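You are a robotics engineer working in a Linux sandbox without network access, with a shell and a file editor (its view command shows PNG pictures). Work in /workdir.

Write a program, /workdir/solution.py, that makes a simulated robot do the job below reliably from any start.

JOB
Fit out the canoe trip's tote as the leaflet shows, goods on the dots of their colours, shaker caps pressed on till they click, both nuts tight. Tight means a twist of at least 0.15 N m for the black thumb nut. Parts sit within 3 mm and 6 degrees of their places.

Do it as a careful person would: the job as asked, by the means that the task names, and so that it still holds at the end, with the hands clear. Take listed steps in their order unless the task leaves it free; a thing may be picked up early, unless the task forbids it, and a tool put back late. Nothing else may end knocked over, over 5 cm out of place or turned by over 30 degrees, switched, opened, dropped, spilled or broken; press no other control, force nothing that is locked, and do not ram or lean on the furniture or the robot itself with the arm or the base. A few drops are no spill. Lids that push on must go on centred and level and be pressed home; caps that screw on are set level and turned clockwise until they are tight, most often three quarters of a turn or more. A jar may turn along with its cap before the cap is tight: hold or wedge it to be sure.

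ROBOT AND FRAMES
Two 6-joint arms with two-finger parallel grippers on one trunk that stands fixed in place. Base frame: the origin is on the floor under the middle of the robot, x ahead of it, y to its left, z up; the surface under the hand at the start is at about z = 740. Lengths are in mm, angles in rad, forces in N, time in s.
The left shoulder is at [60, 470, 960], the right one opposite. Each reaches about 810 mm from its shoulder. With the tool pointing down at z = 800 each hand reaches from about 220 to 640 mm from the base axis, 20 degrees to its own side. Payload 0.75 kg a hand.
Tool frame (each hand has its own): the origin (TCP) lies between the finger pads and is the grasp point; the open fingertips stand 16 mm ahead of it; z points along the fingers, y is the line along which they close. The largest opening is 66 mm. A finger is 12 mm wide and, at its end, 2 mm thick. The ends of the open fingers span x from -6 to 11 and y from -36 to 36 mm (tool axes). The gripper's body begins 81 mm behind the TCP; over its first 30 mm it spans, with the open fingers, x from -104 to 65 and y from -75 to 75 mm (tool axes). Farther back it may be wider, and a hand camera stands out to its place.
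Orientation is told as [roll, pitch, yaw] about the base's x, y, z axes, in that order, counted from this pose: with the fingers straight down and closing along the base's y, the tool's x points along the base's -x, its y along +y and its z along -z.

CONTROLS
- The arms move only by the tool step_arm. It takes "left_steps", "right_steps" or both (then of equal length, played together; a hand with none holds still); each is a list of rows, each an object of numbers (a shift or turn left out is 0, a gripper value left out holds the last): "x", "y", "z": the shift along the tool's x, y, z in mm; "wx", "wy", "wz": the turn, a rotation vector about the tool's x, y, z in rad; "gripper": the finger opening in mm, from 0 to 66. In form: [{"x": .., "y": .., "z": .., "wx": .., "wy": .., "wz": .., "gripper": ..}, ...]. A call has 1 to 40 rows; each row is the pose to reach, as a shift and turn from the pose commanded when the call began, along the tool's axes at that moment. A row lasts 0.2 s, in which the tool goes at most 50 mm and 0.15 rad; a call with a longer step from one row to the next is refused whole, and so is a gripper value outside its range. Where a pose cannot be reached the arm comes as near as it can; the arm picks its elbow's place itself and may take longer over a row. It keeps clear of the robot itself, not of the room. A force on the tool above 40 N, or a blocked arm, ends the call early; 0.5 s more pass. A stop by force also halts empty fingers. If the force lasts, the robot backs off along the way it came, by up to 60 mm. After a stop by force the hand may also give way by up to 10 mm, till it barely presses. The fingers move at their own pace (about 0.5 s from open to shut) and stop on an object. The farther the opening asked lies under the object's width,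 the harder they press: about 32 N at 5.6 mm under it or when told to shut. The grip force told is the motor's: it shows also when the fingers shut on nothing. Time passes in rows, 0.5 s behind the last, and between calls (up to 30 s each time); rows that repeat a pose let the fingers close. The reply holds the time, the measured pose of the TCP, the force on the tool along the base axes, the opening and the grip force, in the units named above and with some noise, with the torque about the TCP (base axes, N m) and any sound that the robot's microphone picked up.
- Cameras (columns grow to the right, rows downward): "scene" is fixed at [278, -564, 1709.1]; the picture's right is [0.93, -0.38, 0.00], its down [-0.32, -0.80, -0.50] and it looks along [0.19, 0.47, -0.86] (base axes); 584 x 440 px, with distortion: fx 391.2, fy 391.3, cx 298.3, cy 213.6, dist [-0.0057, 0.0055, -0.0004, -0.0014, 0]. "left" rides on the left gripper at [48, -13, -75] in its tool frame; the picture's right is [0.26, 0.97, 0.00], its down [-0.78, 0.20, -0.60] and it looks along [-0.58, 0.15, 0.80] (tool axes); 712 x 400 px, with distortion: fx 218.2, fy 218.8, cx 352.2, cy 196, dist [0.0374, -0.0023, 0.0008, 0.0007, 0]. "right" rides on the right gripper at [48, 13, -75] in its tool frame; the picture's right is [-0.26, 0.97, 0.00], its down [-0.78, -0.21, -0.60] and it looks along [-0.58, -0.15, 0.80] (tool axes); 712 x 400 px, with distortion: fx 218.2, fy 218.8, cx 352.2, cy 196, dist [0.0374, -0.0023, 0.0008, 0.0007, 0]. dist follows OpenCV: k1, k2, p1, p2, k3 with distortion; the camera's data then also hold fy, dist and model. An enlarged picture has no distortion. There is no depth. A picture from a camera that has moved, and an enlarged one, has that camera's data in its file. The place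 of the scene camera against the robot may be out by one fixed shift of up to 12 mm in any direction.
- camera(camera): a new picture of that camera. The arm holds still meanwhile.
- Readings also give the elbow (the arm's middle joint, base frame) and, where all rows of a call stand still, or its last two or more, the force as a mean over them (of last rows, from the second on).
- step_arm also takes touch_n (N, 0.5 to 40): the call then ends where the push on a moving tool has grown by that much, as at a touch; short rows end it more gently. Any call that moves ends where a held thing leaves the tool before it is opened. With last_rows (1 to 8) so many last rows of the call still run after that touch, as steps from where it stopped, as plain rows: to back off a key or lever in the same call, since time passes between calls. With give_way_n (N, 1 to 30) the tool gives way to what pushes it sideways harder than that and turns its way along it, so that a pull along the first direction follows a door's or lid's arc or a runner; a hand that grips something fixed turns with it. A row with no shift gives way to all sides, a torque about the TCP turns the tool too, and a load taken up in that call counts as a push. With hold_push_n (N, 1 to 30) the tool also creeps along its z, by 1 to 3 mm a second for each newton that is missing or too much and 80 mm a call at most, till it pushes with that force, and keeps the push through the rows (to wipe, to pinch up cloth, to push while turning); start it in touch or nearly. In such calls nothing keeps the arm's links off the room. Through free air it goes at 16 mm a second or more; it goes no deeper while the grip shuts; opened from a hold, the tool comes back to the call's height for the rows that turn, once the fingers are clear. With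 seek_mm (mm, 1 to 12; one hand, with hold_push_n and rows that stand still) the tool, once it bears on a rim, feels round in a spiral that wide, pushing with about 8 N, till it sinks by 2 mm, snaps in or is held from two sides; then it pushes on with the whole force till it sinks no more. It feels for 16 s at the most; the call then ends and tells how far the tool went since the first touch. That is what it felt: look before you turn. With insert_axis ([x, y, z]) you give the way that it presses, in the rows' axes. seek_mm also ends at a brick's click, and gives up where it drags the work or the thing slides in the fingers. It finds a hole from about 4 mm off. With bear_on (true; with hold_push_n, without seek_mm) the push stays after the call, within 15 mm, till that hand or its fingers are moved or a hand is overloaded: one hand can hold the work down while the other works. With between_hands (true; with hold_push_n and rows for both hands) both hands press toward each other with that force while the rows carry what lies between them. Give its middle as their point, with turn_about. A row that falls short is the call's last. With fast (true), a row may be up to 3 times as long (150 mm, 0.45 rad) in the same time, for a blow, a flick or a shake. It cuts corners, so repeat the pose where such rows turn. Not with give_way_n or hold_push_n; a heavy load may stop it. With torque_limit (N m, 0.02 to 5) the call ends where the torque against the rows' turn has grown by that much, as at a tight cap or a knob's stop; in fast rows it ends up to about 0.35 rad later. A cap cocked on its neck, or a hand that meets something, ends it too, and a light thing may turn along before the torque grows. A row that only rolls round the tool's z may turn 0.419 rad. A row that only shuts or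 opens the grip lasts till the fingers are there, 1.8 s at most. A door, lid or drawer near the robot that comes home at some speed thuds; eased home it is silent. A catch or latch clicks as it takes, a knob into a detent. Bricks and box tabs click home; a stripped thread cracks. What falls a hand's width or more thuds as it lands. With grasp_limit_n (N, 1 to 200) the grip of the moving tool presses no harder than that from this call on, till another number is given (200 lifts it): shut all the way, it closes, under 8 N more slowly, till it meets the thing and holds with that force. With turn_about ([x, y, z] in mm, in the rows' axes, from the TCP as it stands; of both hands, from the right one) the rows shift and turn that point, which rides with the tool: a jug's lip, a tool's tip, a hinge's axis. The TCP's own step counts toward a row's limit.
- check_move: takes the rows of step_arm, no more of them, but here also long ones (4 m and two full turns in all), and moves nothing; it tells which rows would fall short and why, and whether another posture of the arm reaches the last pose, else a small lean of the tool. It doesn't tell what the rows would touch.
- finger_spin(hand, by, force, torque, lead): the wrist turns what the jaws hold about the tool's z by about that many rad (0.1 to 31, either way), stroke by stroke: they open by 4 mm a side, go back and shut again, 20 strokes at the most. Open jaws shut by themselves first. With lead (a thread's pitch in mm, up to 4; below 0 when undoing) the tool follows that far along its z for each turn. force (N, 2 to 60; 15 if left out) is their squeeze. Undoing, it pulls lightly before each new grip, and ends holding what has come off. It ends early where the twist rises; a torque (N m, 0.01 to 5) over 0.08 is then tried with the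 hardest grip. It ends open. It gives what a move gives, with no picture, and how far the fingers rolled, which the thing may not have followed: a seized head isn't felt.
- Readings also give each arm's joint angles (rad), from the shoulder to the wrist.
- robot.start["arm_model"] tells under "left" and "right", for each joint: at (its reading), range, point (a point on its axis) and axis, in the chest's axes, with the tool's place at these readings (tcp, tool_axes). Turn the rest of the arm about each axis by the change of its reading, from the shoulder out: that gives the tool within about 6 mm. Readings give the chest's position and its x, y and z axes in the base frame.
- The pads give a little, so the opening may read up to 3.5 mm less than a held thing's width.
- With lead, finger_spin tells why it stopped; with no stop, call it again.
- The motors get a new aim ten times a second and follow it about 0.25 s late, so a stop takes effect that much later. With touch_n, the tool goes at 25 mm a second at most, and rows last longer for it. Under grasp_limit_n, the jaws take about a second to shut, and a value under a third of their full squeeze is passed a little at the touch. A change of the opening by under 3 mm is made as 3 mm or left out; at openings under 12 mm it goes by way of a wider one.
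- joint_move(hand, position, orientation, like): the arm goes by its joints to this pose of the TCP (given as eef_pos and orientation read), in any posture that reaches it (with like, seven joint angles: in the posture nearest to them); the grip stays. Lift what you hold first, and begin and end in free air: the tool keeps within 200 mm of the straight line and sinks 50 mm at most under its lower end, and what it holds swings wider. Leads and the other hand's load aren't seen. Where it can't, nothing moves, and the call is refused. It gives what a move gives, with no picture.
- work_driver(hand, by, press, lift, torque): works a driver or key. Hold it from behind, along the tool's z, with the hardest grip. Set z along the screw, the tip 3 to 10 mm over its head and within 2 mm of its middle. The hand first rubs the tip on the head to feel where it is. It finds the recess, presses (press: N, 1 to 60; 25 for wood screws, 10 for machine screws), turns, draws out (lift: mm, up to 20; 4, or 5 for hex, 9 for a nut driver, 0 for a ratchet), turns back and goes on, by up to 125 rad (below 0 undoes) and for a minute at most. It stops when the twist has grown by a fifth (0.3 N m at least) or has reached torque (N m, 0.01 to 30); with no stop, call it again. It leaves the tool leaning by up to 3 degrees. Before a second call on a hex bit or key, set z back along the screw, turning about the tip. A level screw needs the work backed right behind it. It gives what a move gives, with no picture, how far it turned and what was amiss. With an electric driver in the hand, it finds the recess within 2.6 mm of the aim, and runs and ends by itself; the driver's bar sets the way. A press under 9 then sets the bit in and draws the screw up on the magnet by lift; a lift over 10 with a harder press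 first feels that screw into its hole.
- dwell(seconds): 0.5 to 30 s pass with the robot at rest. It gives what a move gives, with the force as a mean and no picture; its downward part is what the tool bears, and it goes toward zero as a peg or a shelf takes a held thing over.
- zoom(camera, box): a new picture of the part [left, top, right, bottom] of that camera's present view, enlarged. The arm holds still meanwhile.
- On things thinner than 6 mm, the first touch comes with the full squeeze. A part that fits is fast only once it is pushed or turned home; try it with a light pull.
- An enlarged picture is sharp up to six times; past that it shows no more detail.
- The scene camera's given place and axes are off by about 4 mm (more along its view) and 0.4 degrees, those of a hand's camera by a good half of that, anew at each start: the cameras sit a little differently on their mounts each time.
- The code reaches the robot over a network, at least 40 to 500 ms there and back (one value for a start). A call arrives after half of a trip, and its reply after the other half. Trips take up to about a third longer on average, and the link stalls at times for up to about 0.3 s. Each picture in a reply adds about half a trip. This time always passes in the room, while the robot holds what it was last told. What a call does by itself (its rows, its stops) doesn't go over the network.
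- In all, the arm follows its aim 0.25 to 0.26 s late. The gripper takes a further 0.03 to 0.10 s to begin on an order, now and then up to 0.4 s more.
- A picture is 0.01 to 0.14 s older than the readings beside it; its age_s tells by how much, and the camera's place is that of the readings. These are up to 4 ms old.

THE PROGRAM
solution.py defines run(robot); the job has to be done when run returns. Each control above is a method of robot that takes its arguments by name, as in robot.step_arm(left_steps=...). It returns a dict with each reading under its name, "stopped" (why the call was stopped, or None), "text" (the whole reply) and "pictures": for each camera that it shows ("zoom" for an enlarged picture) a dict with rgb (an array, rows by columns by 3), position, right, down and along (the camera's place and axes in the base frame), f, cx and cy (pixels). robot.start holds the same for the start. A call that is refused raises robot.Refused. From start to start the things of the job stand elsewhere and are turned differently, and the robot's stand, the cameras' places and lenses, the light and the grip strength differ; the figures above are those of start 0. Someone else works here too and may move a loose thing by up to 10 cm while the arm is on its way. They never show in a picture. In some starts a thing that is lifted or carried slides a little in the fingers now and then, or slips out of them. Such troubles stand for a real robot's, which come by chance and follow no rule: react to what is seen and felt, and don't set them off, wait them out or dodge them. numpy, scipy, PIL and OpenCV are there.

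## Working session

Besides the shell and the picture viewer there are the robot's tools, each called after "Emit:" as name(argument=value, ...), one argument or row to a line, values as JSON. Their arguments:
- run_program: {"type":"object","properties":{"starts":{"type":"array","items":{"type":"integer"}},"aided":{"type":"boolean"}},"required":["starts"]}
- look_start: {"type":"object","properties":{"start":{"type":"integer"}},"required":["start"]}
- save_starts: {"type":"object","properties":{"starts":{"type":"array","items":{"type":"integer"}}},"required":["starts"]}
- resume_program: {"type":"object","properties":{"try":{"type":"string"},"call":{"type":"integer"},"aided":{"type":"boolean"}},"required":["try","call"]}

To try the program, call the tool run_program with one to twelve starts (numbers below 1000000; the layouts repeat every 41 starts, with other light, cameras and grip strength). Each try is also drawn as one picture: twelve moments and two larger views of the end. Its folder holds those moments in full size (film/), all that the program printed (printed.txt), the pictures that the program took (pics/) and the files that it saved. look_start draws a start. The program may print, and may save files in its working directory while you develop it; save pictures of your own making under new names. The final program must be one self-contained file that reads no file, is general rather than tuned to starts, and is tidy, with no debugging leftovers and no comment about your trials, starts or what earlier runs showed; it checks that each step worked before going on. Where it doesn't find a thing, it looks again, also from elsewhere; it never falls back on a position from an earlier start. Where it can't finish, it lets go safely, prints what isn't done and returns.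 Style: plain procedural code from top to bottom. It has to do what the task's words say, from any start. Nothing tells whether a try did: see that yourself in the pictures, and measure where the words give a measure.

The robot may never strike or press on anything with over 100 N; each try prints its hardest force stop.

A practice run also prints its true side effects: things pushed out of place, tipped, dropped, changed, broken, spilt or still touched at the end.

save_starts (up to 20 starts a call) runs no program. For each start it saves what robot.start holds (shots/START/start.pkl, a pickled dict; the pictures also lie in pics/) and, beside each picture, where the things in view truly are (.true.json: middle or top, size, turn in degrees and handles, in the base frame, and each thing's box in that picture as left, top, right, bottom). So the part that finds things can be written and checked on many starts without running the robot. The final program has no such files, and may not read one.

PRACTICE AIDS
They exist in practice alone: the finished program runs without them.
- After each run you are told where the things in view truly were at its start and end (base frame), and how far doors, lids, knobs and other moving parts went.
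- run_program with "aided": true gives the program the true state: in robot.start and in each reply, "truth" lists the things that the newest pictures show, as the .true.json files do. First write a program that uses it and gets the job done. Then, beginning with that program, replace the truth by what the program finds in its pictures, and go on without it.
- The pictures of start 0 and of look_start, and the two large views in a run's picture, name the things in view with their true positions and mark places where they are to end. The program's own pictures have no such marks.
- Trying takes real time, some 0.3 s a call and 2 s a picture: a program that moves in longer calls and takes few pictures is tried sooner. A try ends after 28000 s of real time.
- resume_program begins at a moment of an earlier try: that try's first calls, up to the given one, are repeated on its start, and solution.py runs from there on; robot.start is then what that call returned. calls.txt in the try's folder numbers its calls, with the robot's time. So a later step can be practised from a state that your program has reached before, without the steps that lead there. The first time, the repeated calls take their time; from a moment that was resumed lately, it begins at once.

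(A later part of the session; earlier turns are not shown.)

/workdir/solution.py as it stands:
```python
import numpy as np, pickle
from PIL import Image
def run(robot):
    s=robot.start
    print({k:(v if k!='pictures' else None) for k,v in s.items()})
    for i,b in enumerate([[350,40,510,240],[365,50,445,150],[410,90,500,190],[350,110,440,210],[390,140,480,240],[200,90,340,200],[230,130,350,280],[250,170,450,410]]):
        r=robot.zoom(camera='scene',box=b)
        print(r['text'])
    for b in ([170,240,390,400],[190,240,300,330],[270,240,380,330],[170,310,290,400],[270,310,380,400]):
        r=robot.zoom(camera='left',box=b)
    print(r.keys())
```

View /workdir/pics/starts0.png

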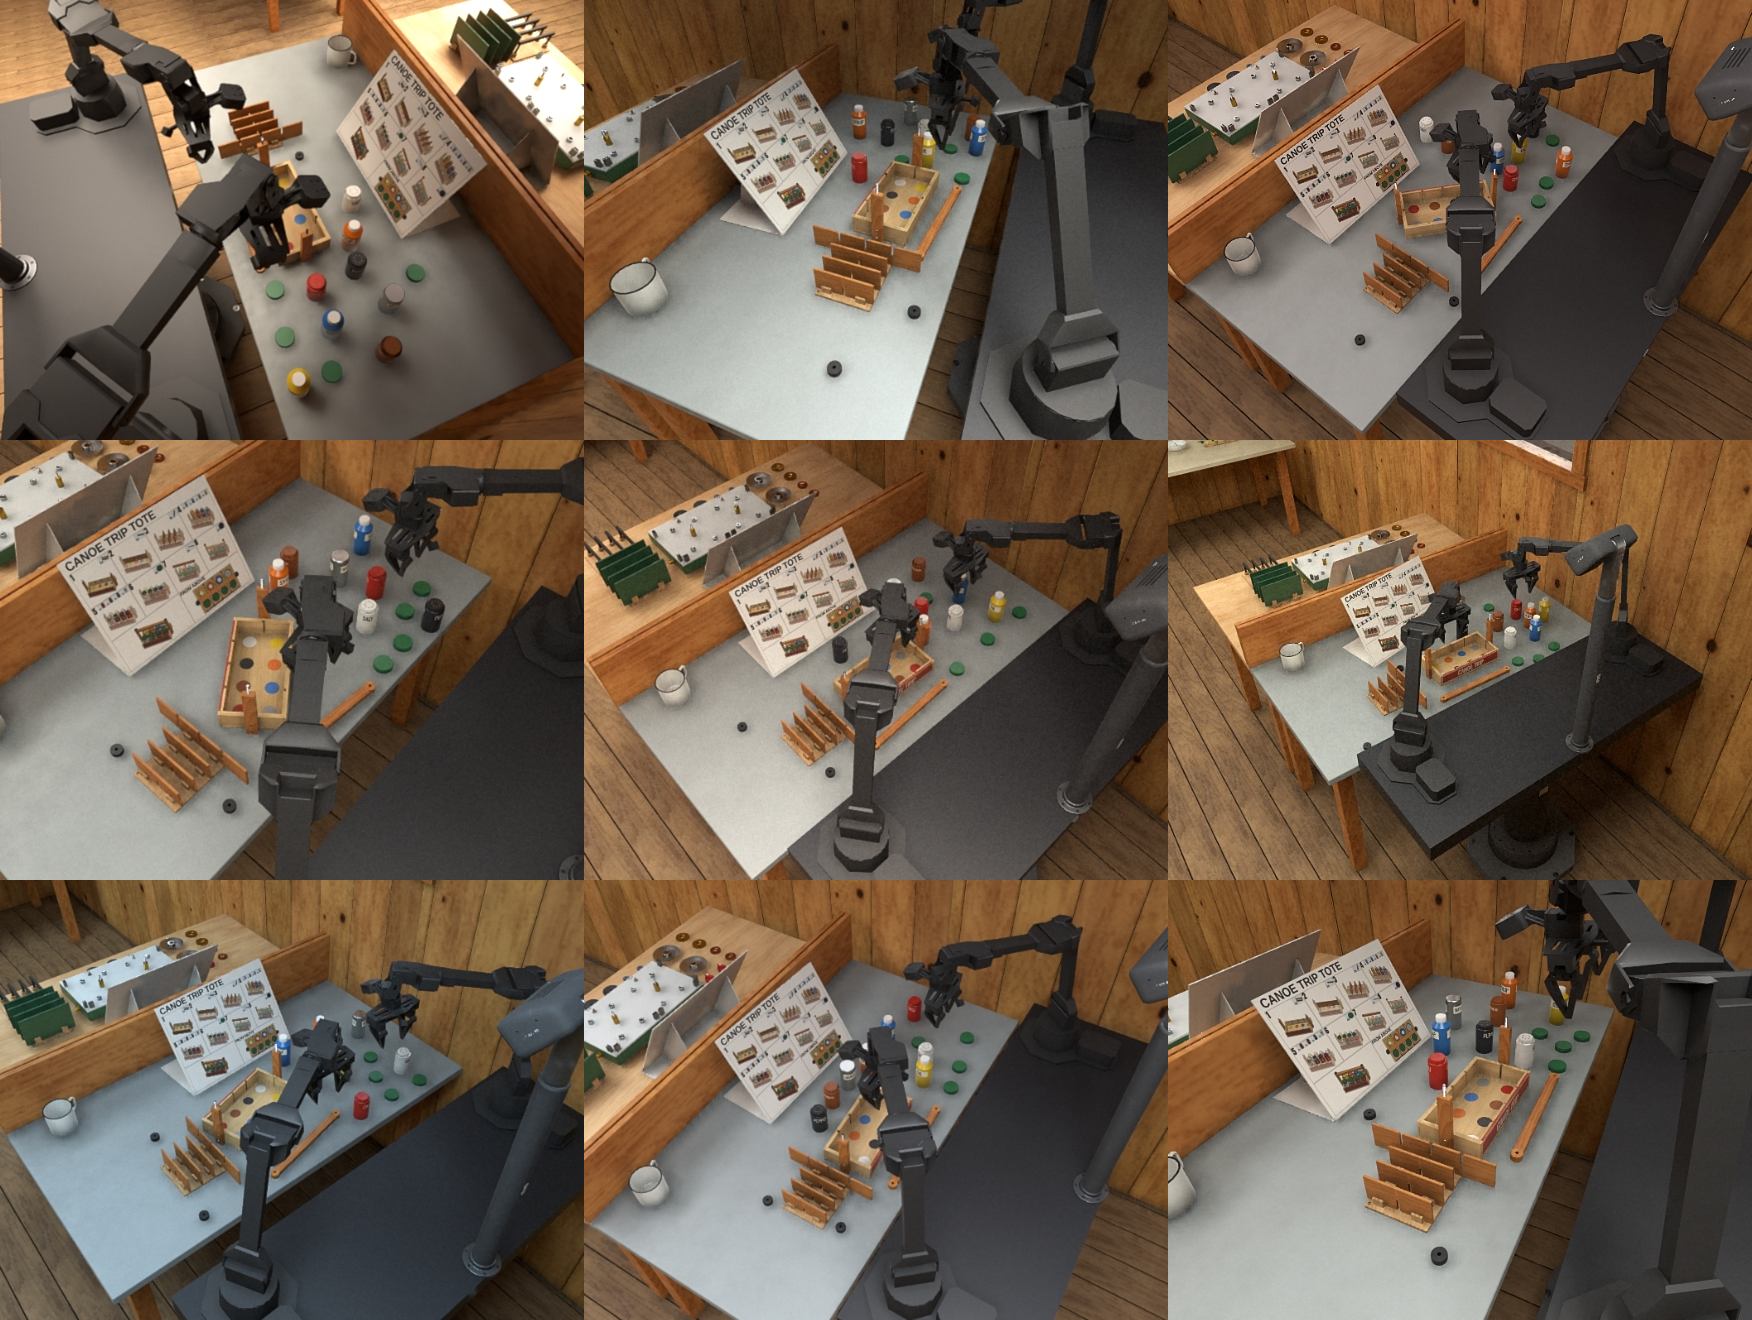

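```bash
mkdir -p /workdir/dev; cd /workdir/dev; cat > lib0.py <<'EOF'
import numpy as np, pickle, cv2, math
from scipy.spatial.transform import Rotation as Rot
R0=np.diag([-1.,1.,-1.])
S={}
LOG=[]
def rpy2R(o): return Rot.from_euler('xyz',o).as_matrix()@R0
def R2rpy(R): return Rot.from_matrix(R@R0.T).as_euler('xyz')
def note(r,tag=''):
    for k,v in r.items():
        if k!='pictures': S[k]=v
    LOG.append((tag,{k:v for k,v in r.items()}))
    return r
def pose(h): return np.array(S[h+'_eef_pos'],float), rpy2R(S[h+'_orientation'])
def rows_to(p0,Ra,p,R,step=40,rstep=0.12,g=None):
    d=Ra.T@(np.array(p,float)-p0); w=Rot.from_matrix(Ra.T@R).as_rotvec()
    n=max(1,int(math.ceil(np.linalg.norm(d)/step)),int(math.ceil(np.linalg.norm(w)/rstep)))
    rows=[]
    for i in range(1,n+1):
        t=i/n
        r=dict(zip(['x','y','z','wx','wy','wz'],[float(v) for v in np.r_[d*t,w*t]]))
        if g is not None: r['gripper']=g
        rows.append(r)
    return rows
def move(robot,h,p,R,g=None,step=40,**kw):
    p0,Ra=pose(h)
    rows=rows_to(p0,Ra,p,R,step=step,g=g)
    r=note(robot.step_arm(**{h+'_steps':rows},**kw),'move')
    p1,R1=pose(h)
    print(h,'->',np.round(p,1),'got',p1,'rot err',np.round(np.degrees(Rot.from_matrix(R1@R.T).as_rotvec()),1),'F',S[h+'_contact_force'],r['stopped'],list(r['pictures']))
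    return r
def look(robot,h,box=None):
    return note(robot.zoom(camera=h,box=box) if box else robot.camera(camera=h),'look')
def save(): pickle.dump(LOG,open('log.pkl','wb'))
EOF
cat > t1.py <<'EOF'
def run(robot):
    note(robot.start)
    move(robot,'right',[300,-380,1050],rpy2R([0,0,0]))
    r=move(robot,'left',[480,60,1020],rpy2R([0,-0.3,0]))
    print(r['text'])
    r=look(robot,'left')
    print(r['text'])
    for b in ([200,100,500,300],):
        look(robot,'left',b)
    move(robot,'left',[400,20,1000],rpy2R([0,0.3,0]))
    look(robot,'left')
    move(robot,'left',[380,260,950],rpy2R([0,0.2,0]))
    look(robot,'left')
    save()
EOF
cat lib0.py t1.py > ../solution.py
```

```text
(no output)
```

Emit:
run_program(
  starts=[0],
  aided=true,
)

```text
start 0: the program ran to its end; ended at 7 s after 8 calls; force stops 0; side effects: none; picture: runs/003_start0/film.png
truly, at the start (base frame, mm): plywood tote middle [449.0, -35.0, 828.0], turned -88.0 degrees; long divider middle [470.0, 220.0, 778.0], turned 0.0 degrees; short divider middle [470.0, 260.0, 778.0], turned 0.0 degrees; short divider middle [470.0, 300.0, 778.0], turned 0.0 degrees; short divider middle [470.0, 340.0, 778.0], turned 0.0 degrees; salt shaker middle [632.0, -78.0, 782.0], turned 179.0 degrees; pepper shaker middle [556.0, -261.0, 782.0], turned -3.0 degrees; cinnamon shaker middle [535.0, -472.0, 782.0], turned 107.0 degrees; chili shaker middle [440.0, -276.0, 782.0], turned 156.0 degrees; oil flask middle [320.0, -463.0, 797.0], turned 138.0 degrees; syrup flask middle [579.0, -185.0, 797.0], turned 107.0 degrees; soap flask middle [438.0, -375.0, 797.0], turned -18.0 degrees; match tin middle [593.0, -372.0, 787.0], turned -175.0 degrees; carrying bar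 middle [336.0, -17.0, 748.0], turned -92.0 degrees; shaker cap middle [347.0, -233.0, 747.0], turned 5.0 degrees; shaker cap middle [329.0, -352.0, 747.0], turned -74.0 degrees
truly, at the end (base frame, mm): plywood tote middle [449.0, -35.0, 828.0], turned -88.0 degrees; long divider middle [470.0, 220.0, 778.0], turned 0.0 degrees; short divider middle [470.0, 260.0, 778.0], turned 0.0 degrees; short divider middle [470.0, 300.0, 778.0], turned 0.0 degrees; short divider middle [470.0, 340.0, 778.0], turned 0.0 degrees; salt shaker middle [632.0, -78.0, 782.0], turned 179.0 degrees; pepper shaker middle [556.0, -261.0, 782.0], turned -3.0 degrees; cinnamon shaker middle [535.0, -472.0, 782.0], turned 107.0 degrees; chili shaker middle [440.0, -276.0, 782.0], turned 156.0 degrees; oil flask middle [320.0, -463.0, 797.0], turned 138.0 degrees; syrup flask middle [579.0, -185.0, 797.0], turned 107.0 degrees; soap flask middle [438.0, -375.0, 797.0], turned -18.0 degrees; match tin middle [593.0, -372.0, 787.0], turned -175.0 degrees; carrying bar middle [336.0, -17.0, 748.0], turned -92.0 degrees; shaker cap middle [347.0, -233.0, 747.0], turned 5.0 degrees; shaker cap middle [329.0, -352.0, 747.0], turned -74.0 degrees
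right -> [ 300 -380 1050] got [ 301.6 -379.7 1051.6] rot err [ 0.   0.1 -0.3] F [2.7, 1.5, 0.9] None []
left -> [ 480   60 1020] got [ 478.1   61.5 1021.5] rot err [-0.4  0.8  0.3] F [-5.7, 5.5, -2.4] None []
time_s: 3.1
left_eef_pos: [478.1, 61.5, 1021.5]
left_orientation: [-0.007, -0.286, 0.007]
left_contact_force: [-5.7, 5.5, -2.4]
left_wrist_torque: [-0.06, 0.05, 0.03]
left_width: 66.0
left_gripper_force: 0.0
left_joint angles: [0.845, 0.815, 0.0, 0.449, -0.209, 1.679, 0.806]
left_elbow: [231.9, 276.0, 1123.2]
right_eef_pos: [301.0, -380.0, 1051.3]
right_orientation: [0.001, 0.002, -0.004]
right_contact_force: [2.4, 1.0, 0.3]
right_wrist_torque: [-0.04, 0.04, -0.06]
right_width: 66.0
right_gripper_force: 0.1
right_joint angles: [0.356, -0.333, 0.0, 1.944, 0.002, 1.534, 0.36]
right_elbow: [20.9, -484.9, 1263.0]
left joints allow a turn about the tool's z of: [3.84, -2.269]
chest position: [0.0, -0.1, 960.0]
chest axes: [[1.0, 0.0, 0.0], [0.0, 1.0, 0.0], [0.0, 0.0, 1.0]]
taken
left -> [ 400   20 1000] got [ 472.7   57.3 1015.7] rot err [  0.  -30.8   0.1] F [1.4, -0.9, -0.1] None []
left -> [380 260 950] got [382.8 257.7 946.5] rot err [-0.3  0.1  0.2] F [4.3, -2.3, 0.1] None []
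```

```bash
cd /workdir/runs/003_start0; ls . pics; cat calls.txt | cut -c1-600; python3 -c "
import pickle
L=pickle.load(open('log.pkl','rb'))
for t,r in L[4:]: print(t, r['text'], '\n')
"
```

```text
.:
calls.txt
film
film.png
log.pkl
pics
printed.txt
solution.py

pics:
000_left.json
000_left.png
000_right.json
000_right.png
000_scene.json
000_scene.png
003_left.json
003_left.png
004_zoom.json
004_zoom.png
006_left.json
006_left.png
009_left.json
009_left.png
1 1.4 s step_arm
2 3.1 s step_arm
3 3.2 s camera
4 3.4 s zoom
5 4.5 s step_arm
6 4.7 s camera
7 6.8 s step_arm
8 6.9 s camera
look 2.01 times; it has an f, cx and cy of its own 

move time_s: 4.5
left_eef_pos: [472.7, 57.3, 1015.7]
left_orientation: [0.0, -0.238, 0.002]
left_contact_force: [1.4, -0.9, -0.1]
left_wrist_torque: [0.08, -0.01, 0.03]
left_width: 66.0
left_gripper_force: 0.1
left_joint angles: [0.845, 0.915, 0.0, 0.267, -0.18, 1.798, 0.791]
left_elbow: [241.9, 265.0, 1095.9]
left hand out of reach, approached as far as the arm can: row 1 (row 1: the arm is stretched; short by 9.0 mm and 0.052 rad)
right_eef_pos: [300.9, -380.1, 1051.2]
right_orientation: [0.001, 0.004, -0.004]
right_contact_force: [2.6, 0.3, 0.7]
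right_wrist_torque: [-0.04, 0.08, -0.11]
right_width: 66.0
right_gripper_force: 0.0
right_joint angles: [0.356, -0.333, 0.0, 1.944, 0.002, 1.534, 0.36]
right_elbow: [20.9, -484.9, 1263.0]
left joints allow a turn about the tool's z of: [3.84, -2.269]
chest position: [0.0, -0.1, 960.0]
chest axes: [[1.0, 0.0, 0.0], [0.0, 1.0, 0.0], [0.0, 0.0, 1.0]] 

look taken 

move time_s: 6.8
left_eef_pos: [382.8, 257.7, 946.5]
left_orientation: [-0.005, 0.202, 0.002]
left_contact_force: [4.3, -2.3, 0.1]
left_wrist_torque: [0.06, 0.02, 0.04]
left_width: 66.0
left_gripper_force: 0.0
left_joint angles: [0.527, 0.26, 0.0, 1.625, 0.106, 1.431, 0.504]
left_elbow: [176.0, 401.9, 1235.0]
right_eef_pos: [300.7, -380.1, 1051.1]
right_orientation: [0.001, 0.004, -0.004]
right_contact_force: [3.0, 2.0, 1.4]
right_wrist_torque: [-0.01, 0.02, -0.01]
right_width: 66.0
right_gripper_force: 0.1
right_joint angles: [0.356, -0.335, 0.0, 1.946, 0.002, 1.532, 0.36]
right_elbow: [20.0, -484.9, 1263.2]
left joints allow a turn about the tool's z of: [3.491, -2.443]
chest position: [0.0, -0.1, 960.0]
chest axes: [[1.0, 0.0, 0.0], [0.0, 1.0, 0.0], [0.0, 0.0, 1.0]] 

look taken 
```

View /workdir/runs/003_start0/pics/003_left.png

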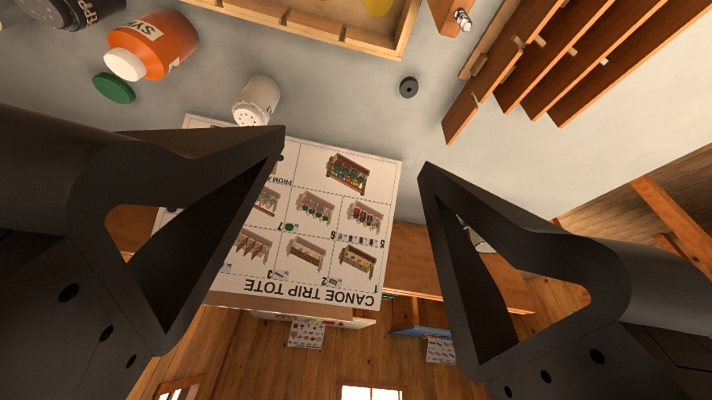

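View /workdir/runs/003_start0/pics/009_left.png

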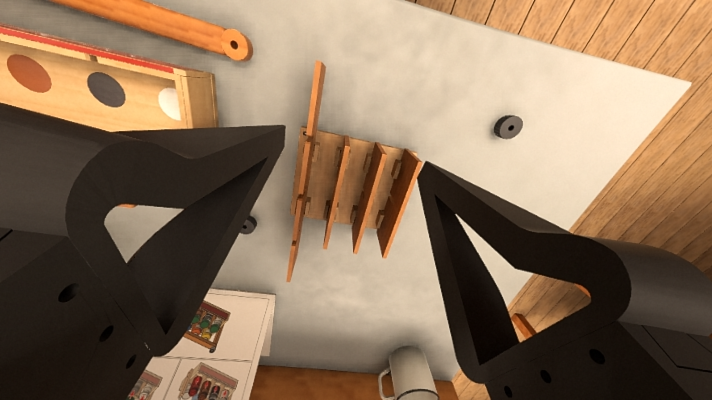

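```bash
cd /workdir/dev; cat > kin.py <<'EOF'
SIDE={'left':1.0,'right':-1.0}
QLO=np.array([-3.054,-1.815,0.035,-3.054,-1.8326,-3.054]); QHI=np.array([3.054,1.2217,3.1067,3.054,2.199,3.054])
def Rz(a): c,s=math.cos(a),math.sin(a); return np.array([[c,-s,0],[s,c,0],[0,0,1.]])
def Ry(a): c,s=math.cos(a),math.sin(a); return np.array([[c,0,s],[0,1.,0],[-s,0,c]])
def Rx(a): c,s=math.cos(a),math.sin(a); return np.array([[1.,0,0],[0,c,-s],[0,s,c]])
def fk(h,q):
    m=-SIDE[h]
    R=Rz(m*q[0])@Ry(q[1]); p=np.array([60,470*SIDE[h],960.])+R@[60,0,300]
    R=R@Ry(q[2]); p=p+R@[0,0,300]
    R=R@Rz(m*q[3])@Ry(q[4])@Rz(m*q[5])
    return p+R@[0,0,200], R
def ik(h,p,R):
    m=-SIDE[h]
    w=np.array(p,float)-200*R[:,2]-[60,470*SIDE[h],960.]
    d=np.linalg.norm(w); a=math.hypot(60,300); off=math.atan2(60,300)
    if d>a+300: return None
    e=math.acos((d*d-a*a-9e4)/(2*a*300))
    q0=math.atan2(w[1],w[0]); q1=math.atan2(math.hypot(w[0],w[1]),w[2])-math.atan2(300*math.sin(e),a+300*math.cos(e))-off
    q2=e+off
    M=(Rz(q0)@Ry(q1+q2)).T@R
    q4=math.acos(np.clip(M[2,2],-1,1)); q3=math.atan2(M[1,2],M[0,2]); q5=math.atan2(M[2,1],-M[2,0])
    return np.array([m*q0,q1,q2,m*q3,q4,m*q5])
def q6(h,st=None): return np.delete(np.array((st or S)[h+'_joint angles']),2)
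EOF
cat > /tmp/t.py <<'EOF'
exec(open('/workdir/dev/lib0.py').read()); exec(open('/workdir/dev/kin.py').read())
L=pickle.load(open('/workdir/runs/003_start0/log.pkl','rb'))
for t,r in L:
    if 'left_eef_pos' in r:
        for h in ('left','right'):
            p,R=fk(h,q6(h,r)); print(h,np.round(p-r[h+'_eef_pos'],1),np.round(R2rpy(R)-r[h+'_orientation'],3), np.round(ik(h,r[h+'_eef_pos'],rpy2R(r[h+'_orientation']))-q6(h,r),3))
print(L[2][1].keys())
print({k:v for k,v in L[3][1].items() if k not in('truth','pictures')}, {k:v for k,v in L[3][1]['pictures']['left'].items() if k!='rgb'})
print({k:v for k,v in L[4][1]['pictures']['zoom'].items() if k!='rgb'},L[4][1]['pictures']['zoom']['rgb'].shape)
print([ (t['name'],t['centre'],t['size']) for t in L[-1][1]['truth']])
EOF
python3 /tmp/t.py
```

```text
left [ 0.4  0.1 -1.4] [0.003 0.001 0.   ] [ 0.    -0.003 -0.     0.001 -0.     0.   ]
right [ 0.4  0.4 -0. ] [ 0.002 -0.     0.001] [ 0.001 -0.001  0.001 -0.002  0.002  0.002]
left [ 0.1 -0.  -1.4] [ 0.002  0.003 -0.   ] [ 0.001 -0.002 -0.001 -0.001 -0.     0.001]
right [0.5 0.1 0.1] [0.001 0.    0.002] [ 0.001 -0.001  0.002 -0.001  0.     0.003]
left [ 0.1 -0.6 -0.7] [-0.     0.001 -0.002] [-0.    -0.005  0.007 -0.001 -0.003  0.002]
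right [ 0.4  0.2 -0.2] [-0.     0.002 -0.   ] [ 0.    -0.003  0.002 -0.    -0.001  0.   ]
left [ 0.3 -0.2 -1.1] [-0.     0.003 -0.001] [ 0.001 -0.008  0.012 -0.002 -0.005  0.002]
right [ 0.5  0.3 -0.1] [-0. -0. -0.] [-0.001 -0.002  0.001  0.     0.001 -0.001]
left [ 0.3  0.  -0.6] [ 0.001  0.001 -0.001] [ 0.    -0.002  0.001  0.001  0.     0.001]
right [ 0.5  0.2 -0.1] [ 0.    -0.002 -0.   ] [-0.    -0.001  0.     0.     0.002 -0.   ]
dict_keys(['stopped', 'text', 'time_s', 'left_eef_pos', 'left_orientation', 'left_contact_force', 'left_wrist_torque', 'left_width', 'left_gripper_force', 'left_joint angles', 'left_elbow', 'right_eef_pos', 'right_orientation', 'right_contact_force', 'right_wrist_torque', 'right_width', 'right_gripper_force', 'right_joint angles', 'right_elbow', "left joints allow a turn about the tool's z of", 'chest position', 'chest axes', 'truth', 'pictures'])
{'stopped': None, 'text': 'taken', 'taken': ''} {'position': array([ 411. ,   48.4, 1080.1]), 'right': array([-0.2496,  0.9651, -0.0796]), 'down': array([0.5748, 0.2139, 0.7899]), 'along': array([ 0.7793,  0.1514, -0.6081]), 'f': 218.2, 'cx': 352.2, 'cy': 196.0, 'fy': 218.8, 'dist': array([ 0.0374, -0.0023,  0.0008,  0.0007,  0.    ]), 'model': 'radial', 'age_s': 0.088}
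{'position': array([ 411. ,   48.4, 1080.2]), 'right': array([-0.2495,  0.9651, -0.0799]), 'down': array([0.5746, 0.214 , 0.79  ]), 'along': array([ 0.7795,  0.1512, -0.608 ]), 'f': 438.3, 'cx': 360.5, 'cy': 191.1, 'age_s': 0.076} (398, 712, 3)
[('plywood tote', [449.0, -35.0, 828.0], [307.0, 147.0, 176.0]), ('long divider', [470.0, 220.0, 778.0], [268.0, 5.0, 60.0]), ('short divider', [470.0, 260.0, 778.0], [136.0, 5.0, 60.0]), ('short divider', [470.0, 300.0, 778.0], [136.0, 5.0, 60.0]), ('short divider', [470.0, 340.0, 778.0], [136.0, 5.0, 60.0]), ('salt shaker', [632.0, -78.0, 782.0], [48.0, 48.0, 84.0]), ('pepper shaker', [556.0, -261.0, 782.0], [48.0, 48.0, 84.0]), ('cinnamon shaker', [535.0, -472.0, 782.0], [48.0, 48.0, 84.0]), ('chili shaker', [440.0, -276.0, 782.0], [48.0, 48.0, 84.0]), ('oil flask', [320.0, -463.0, 797.0], [49.0, 49.0, 114.0]), ('syrup flask', [579.0, -185.0, 797.0], [49.0, 49.0, 114.0]), ('soap flask', [438.0, -375.0, 797.0], [49.0, 49.0, 114.0]), ('match tin', [593.0, -372.0, 787.0], [47.0, 47.0, 95.0]), ('carrying bar', [336.0, -17.0, 748.0], [319.0, 26.0, 16.0]), ('shaker cap', [347.0, -233.0, 747.0], [48.0, 48.0, 14.0]), ('shaker cap', [329.0, -352.0, 747.0], [48.0, 48.0, 14.0])]
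```

```bash
cd /workdir/dev; cat > mv0.py <<'EOF'
def down(h,p,yaw=0,lean=0,ldir=None):
    if ldir is None: ldir=math.atan2(p[1]-470*SIDE[h],p[0]-60)
    ax=np.array([math.sin(ldir),-math.cos(ldir),0])
    return Rot.from_rotvec(ax*lean).as_matrix()@Rz(yaw)@R0
def jmove(robot,h,p,R,g=None):
    p0,Ra=pose(h); qa=ik(h,p0,Ra); qb=ik(h,p,R)
    if qb is None: print('unreachable',h,p); return
    if qa is None: qa=q6(h)
    for n in range(1,41):
        P=[fk(h,qa+(qb-qa)*i/n) for i in range(n+1)]
        if all(np.linalg.norm(P[i+1][0]-P[i][0])<42 and Rot.from_matrix(P[i+1][1]@P[i][1].T).magnitude()<0.13 for i in range(n)): break
    rows=[dict(zip(['x','y','z','wx','wy','wz'],[float(v) for v in np.r_[Ra.T@(a-p0),Rot.from_matrix(Ra.T@b).as_rotvec()]])) for a,b in P[1:]]
    if g is not None:
        for r in rows: r['gripper']=g
    r=note(robot.step_arm(**{h+'_steps':rows}),'move')
    p1,R1=pose(h)
    print(h,'->',np.round(p,1),'got',p1,'rot err',np.round(np.degrees(Rot.from_matrix(R1@R.T).as_rotvec()),1),'F',S[h+'_contact_force'],r['stopped'],[l for l in r['text'].split('\n') if 'reach' in l])
def zoom_at(robot,h,P,half):
    c=look(robot,h)['pictures'][h] if 0 else None
    p,R=pose(h)
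    cp=p+R@[48,-13*SIDE[h],-75]; s=SIDE[h]
    M=R@np.array([[0.26*s,0.97,0],[-0.78,0.2*s,-0.6],[-0.58,0.15*s,0.8]]).T
    v=M.T@(np.array(P,float)-cp); u=352+218*v[0]/v[2]; w=196+218*v[1]/v[2]
    u=np.clip(u,half,712-half); w=np.clip(w,half*0.562,400-half*0.562)
    return look(robot,h,[int(u-half),int(w-half*0.562),int(u+half),int(w+half*0.562)])
EOF
cat > t1.py <<'EOF'
def run(robot):
    note(robot.start)
    jmove(robot,'right',[300,-380,1050],rpy2R([0,0,0]))
    jmove(robot,'left',[620,90,1020],rpy2R([0,-1.15,0]))
    look(robot,'left')
    for y in (20,100):
      for x in (170,290,410):
        look(robot,'left',[x,y,x+150,y+84])
    jmove(robot,'left',[500,20,980],rpy2R([0,-0.7,0]))
    look(robot,'left')
    for P in ([449,-35,760],[445,105,790],[453,-175,790],[445,112,900]): zoom_at(robot,'left',P,90)
    p=[470,40,960]
    jmove(robot,'left',p,down('left',p,-1.57,0.5))
    look(robot,'left')
    for P in ([449,-35,760],[445,105,790],[453,-175,790],[445,112,900]): zoom_at(robot,'left',P,90)
    p=[470,130,980]
    jmove(robot,'left',p,down('left',p,-1.57,0.0))
    look(robot,'left')
    p=[470,330,900]
    jmove(robot,'left',p,down('left',p,-1.57,0.0))
    look(robot,'left')
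    zoom_at(robot,'left',[470,260,780],110)
    p=[470,190,930]
    jmove(robot,'left',p,down('left',p,1.57,0.0))
    look(robot,'left')
    zoom_at(robot,'left',[470,220,780],140)
    save()
EOF
cat lib0.py kin.py mv0.py t1.py > ../solution.py
```

```text
(no output)
```

Emit:
run_program(
  starts=[0],
)

```text
start 0: the program ran to its end; ended at 23 s after 29 calls; force stops 0; side effects: none; picture: runs/004_start0/film.png
truly, at the start (base frame, mm): plywood tote middle [449.0, -35.0, 828.0], turned -88.0 degrees; long divider middle [470.0, 220.0, 778.0], turned 0.0 degrees; short divider middle [470.0, 260.0, 778.0], turned 0.0 degrees; short divider middle [470.0, 300.0, 778.0], turned 0.0 degrees; short divider middle [470.0, 340.0, 778.0], turned 0.0 degrees; salt shaker middle [632.0, -78.0, 782.0], turned 179.0 degrees; pepper shaker middle [556.0, -261.0, 782.0], turned -3.0 degrees; cinnamon shaker middle [535.0, -472.0, 782.0], turned 107.0 degrees; chili shaker middle [440.0, -276.0, 782.0], turned 156.0 degrees; oil flask middle [320.0, -463.0, 797.0], turned 138.0 degrees; syrup flask middle [579.0, -185.0, 797.0], turned 107.0 degrees; soap flask middle [438.0, -375.0, 797.0], turned -18.0 degrees; match tin middle [593.0, -372.0, 787.0], turned -175.0 degrees; carrying bar middle [336.0, -17.0, 748.0], turned -92.0 degrees; shaker cap middle [347.0, -233.0, 747.0], turned 5.0 degrees; shaker cap middle [329.0, -352.0, 747.0], turned -74.0 degrees
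truly, at the end (base frame, mm): plywood tote middle [449.0, -35.0, 828.0], turned -88.0 degrees; long divider middle [470.0, 220.0, 778.0], turned 0.0 degrees; short divider middle [470.0, 260.0, 778.0], turned 0.0 degrees; short divider middle [470.0, 300.0, 778.0], turned 0.0 degrees; short divider middle [470.0, 340.0, 778.0], turned 0.0 degrees; salt shaker middle [632.0, -78.0, 782.0], turned 179.0 degrees; pepper shaker middle [556.0, -261.0, 782.0], turned -3.0 degrees; cinnamon shaker middle [535.0, -472.0, 782.0], turned 107.0 degrees; chili shaker middle [440.0, -276.0, 782.0], turned 156.0 degrees; oil flask middle [320.0, -463.0, 797.0], turned 138.0 degrees; syrup flask middle [579.0, -185.0, 797.0], turned 107.0 degrees; soap flask middle [438.0, -375.0, 797.0], turned -18.0 degrees; match tin middle [593.0, -372.0, 787.0], turned -175.0 degrees; carrying bar middle [336.0, -17.0, 748.0], turned -92.0 degrees; shaker cap middle [347.0, -233.0, 747.0], turned 5.0 degrees; shaker cap middle [329.0, -352.0, 747.0], turned -74.0 degrees
right -> [ 300 -380 1050] got [ 301.7 -379.5 1051.5] rot err [ 0.2  0.3 -0.1] F [2.7, 1.6, 0.8] None []
left -> [ 620   90 1020] got [ 618.2   87.5 1022.8] rot err [-0.7  0.6 -0.2] F [0.6, -1.5, 2.2] None []
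left -> [500  20 980] got [500.3  26.3 974.9] rot err [ 0.5 -0.5  0.6] F [-5.0, 7.1, -1.7] None []
left -> [470  40 960] got [470.7  34.1 949.6] rot err [ 0.8  0.8 -0.1] F [4.9, -5.8, -0.2] None []
left -> [470 130 980] got [470.3 132.2 990.3] rot err [-1.1 -0.6  0.3] F [-6.0, 4.7, -2.3] None []
left -> [470 330 900] got [474.6 328.5 897.5] rot err [-0.1  0.9 -0.2] F [4.1, -2.2, -0.7] None []
left -> [470 190 930] got [466.1 195.4 932.5] rot err [ 0.2 -1.  -0.6] F [-5.3, 3.8, -0.4] None []
```

```bash
cd /workdir; cat > dev/mont.py <<'EOF'
import sys,glob,numpy as np,cv2
# usage: mont.py out cols scale [rot] files...
out=sys.argv[1]; cols=int(sys.argv[2]); sc=float(sys.argv[3]); fs=sys.argv[4:]
rot=fs[0]=='rot'
if rot: fs=fs[1:]
ims=[cv2.imread(f) for f in fs]
H=max(i.shape[0] for i in ims); W=max(i.shape[1] for i in ims)
T=[]
for f,i in zip(fs,ims):
    if rot: i=i[::-1,::-1]
    t=np.zeros((H,W,3),np.uint8); t[:i.shape[0],:i.shape[1]]=i
    t=cv2.resize(t,None,fx=sc,fy=sc,interpolation=cv2.INTER_AREA if sc<1 else cv2.INTER_CUBIC)
    cv2.putText(t,f.split('/')[-1][:-4],(3,14),0,0.5,(0,255,255),1); T.append(t)
while len(T)%cols: T.append(np.zeros_like(T[0]))
cv2.imwrite(out,np.vstack([np.hstack(T[i:i+cols]) for i in range(0,len(T),cols)]))
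EOF
ls runs/004_start0/pics/*.png | xargs -n1 basename | tr '\n' ' '; P=runs/004_start0/pics; python3 dev/mont.py pics/a.png 2 1 rot $(ls $P/*.png | sed -n 4,10p)
```

```text
000_left.png 000_right.png 000_scene.png 003_left.png 004_zoom.png 005_zoom.png 007_zoom.png 008_zoom.png 009_zoom.png 010_zoom.png 012_left.png 013_zoom.png 014_zoom.png 015_zoom.png 016_zoom.png 019_left.png 020_zoom.png 021_zoom.png 022_zoom.png 023_zoom.png 025_left.png 027_left.png 028_zoom.png 031_left.png 032_zoom.png 
```

View /workdir/pics/a.png

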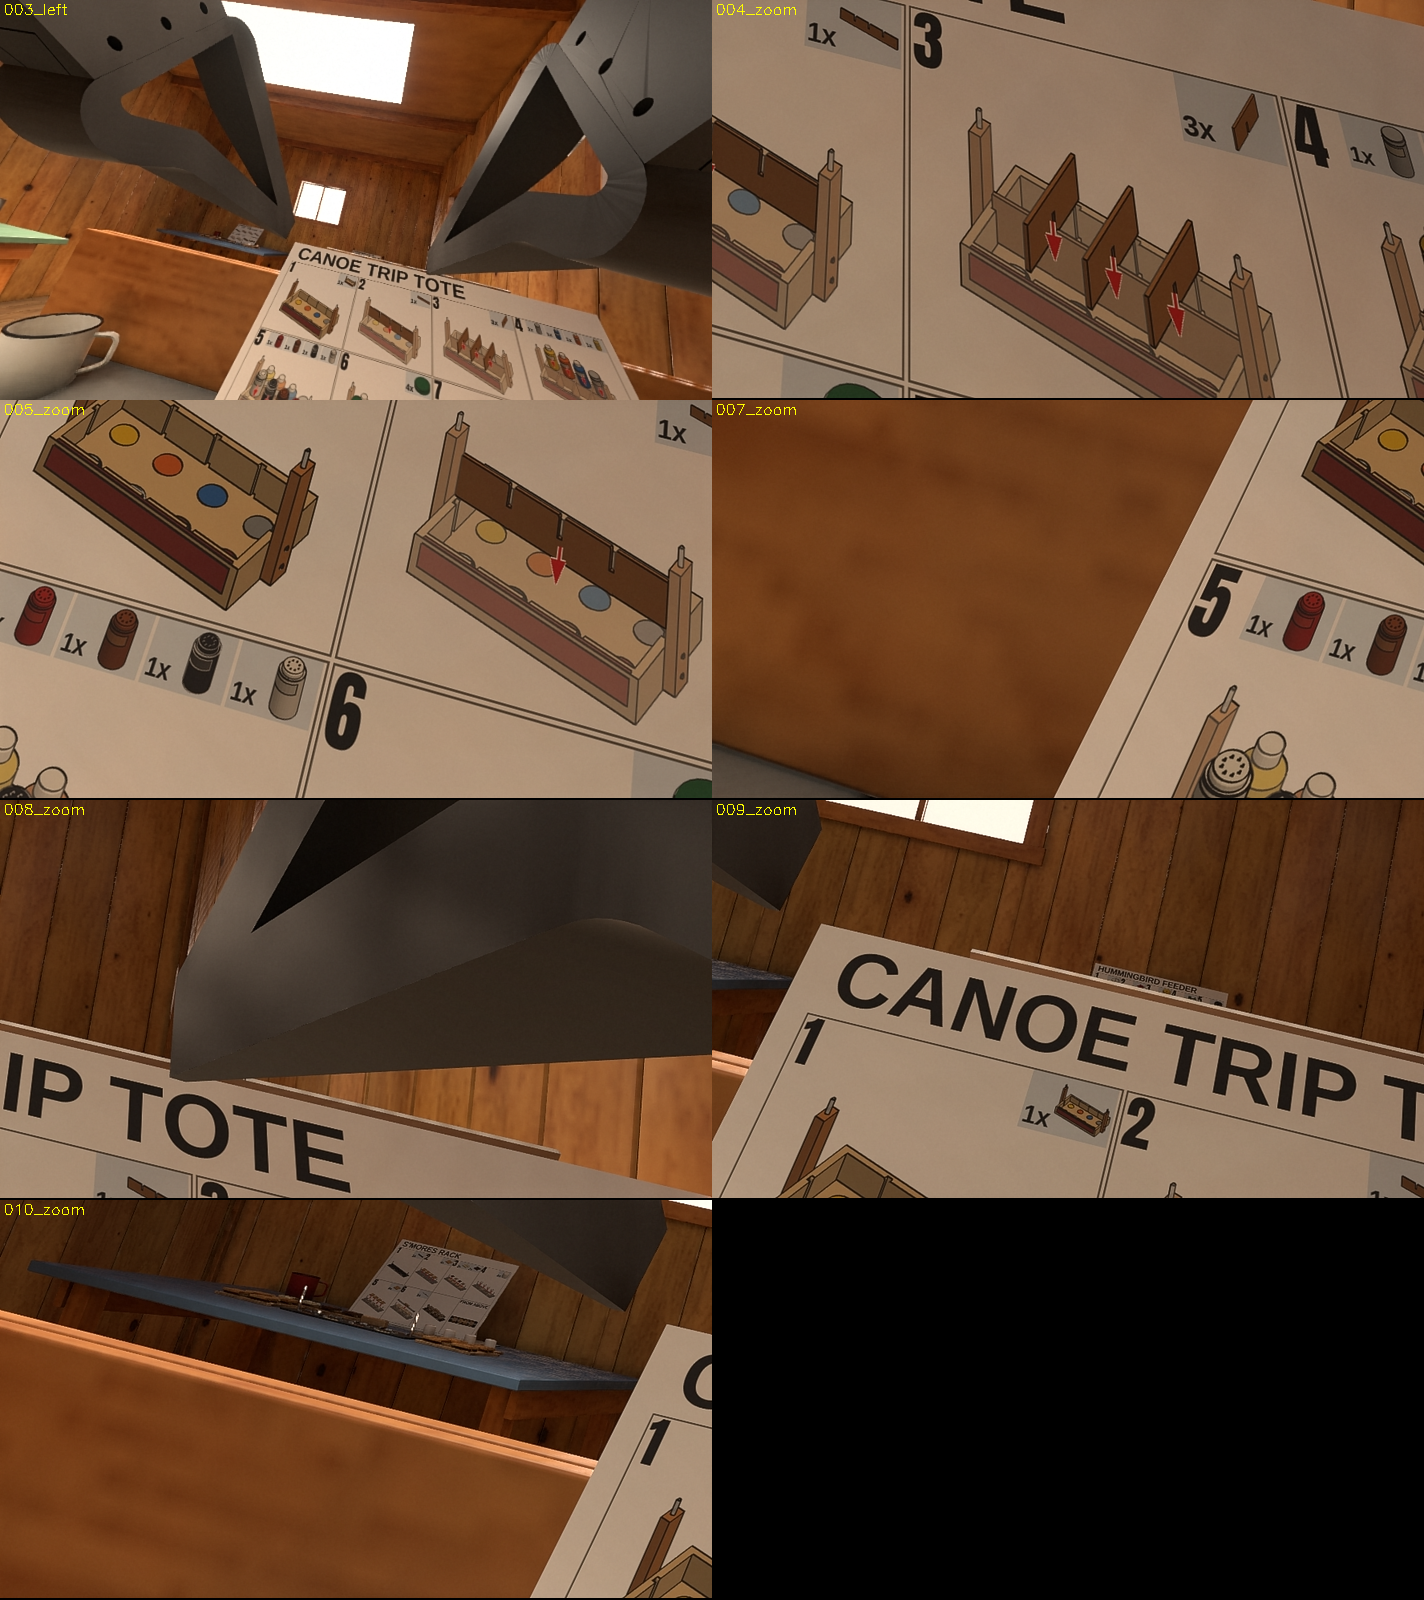

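```bash
cd /workdir; P=runs/004_start0/pics; python3 dev/mont.py pics/a.png 2 1 $P/01[2-9]*.png $P/02[0-3]*.png;  python3 dev/mont.py pics/b.png 2 1 $P/02[5-9]*.png $P/03*.png
```

```text
(no output)
```

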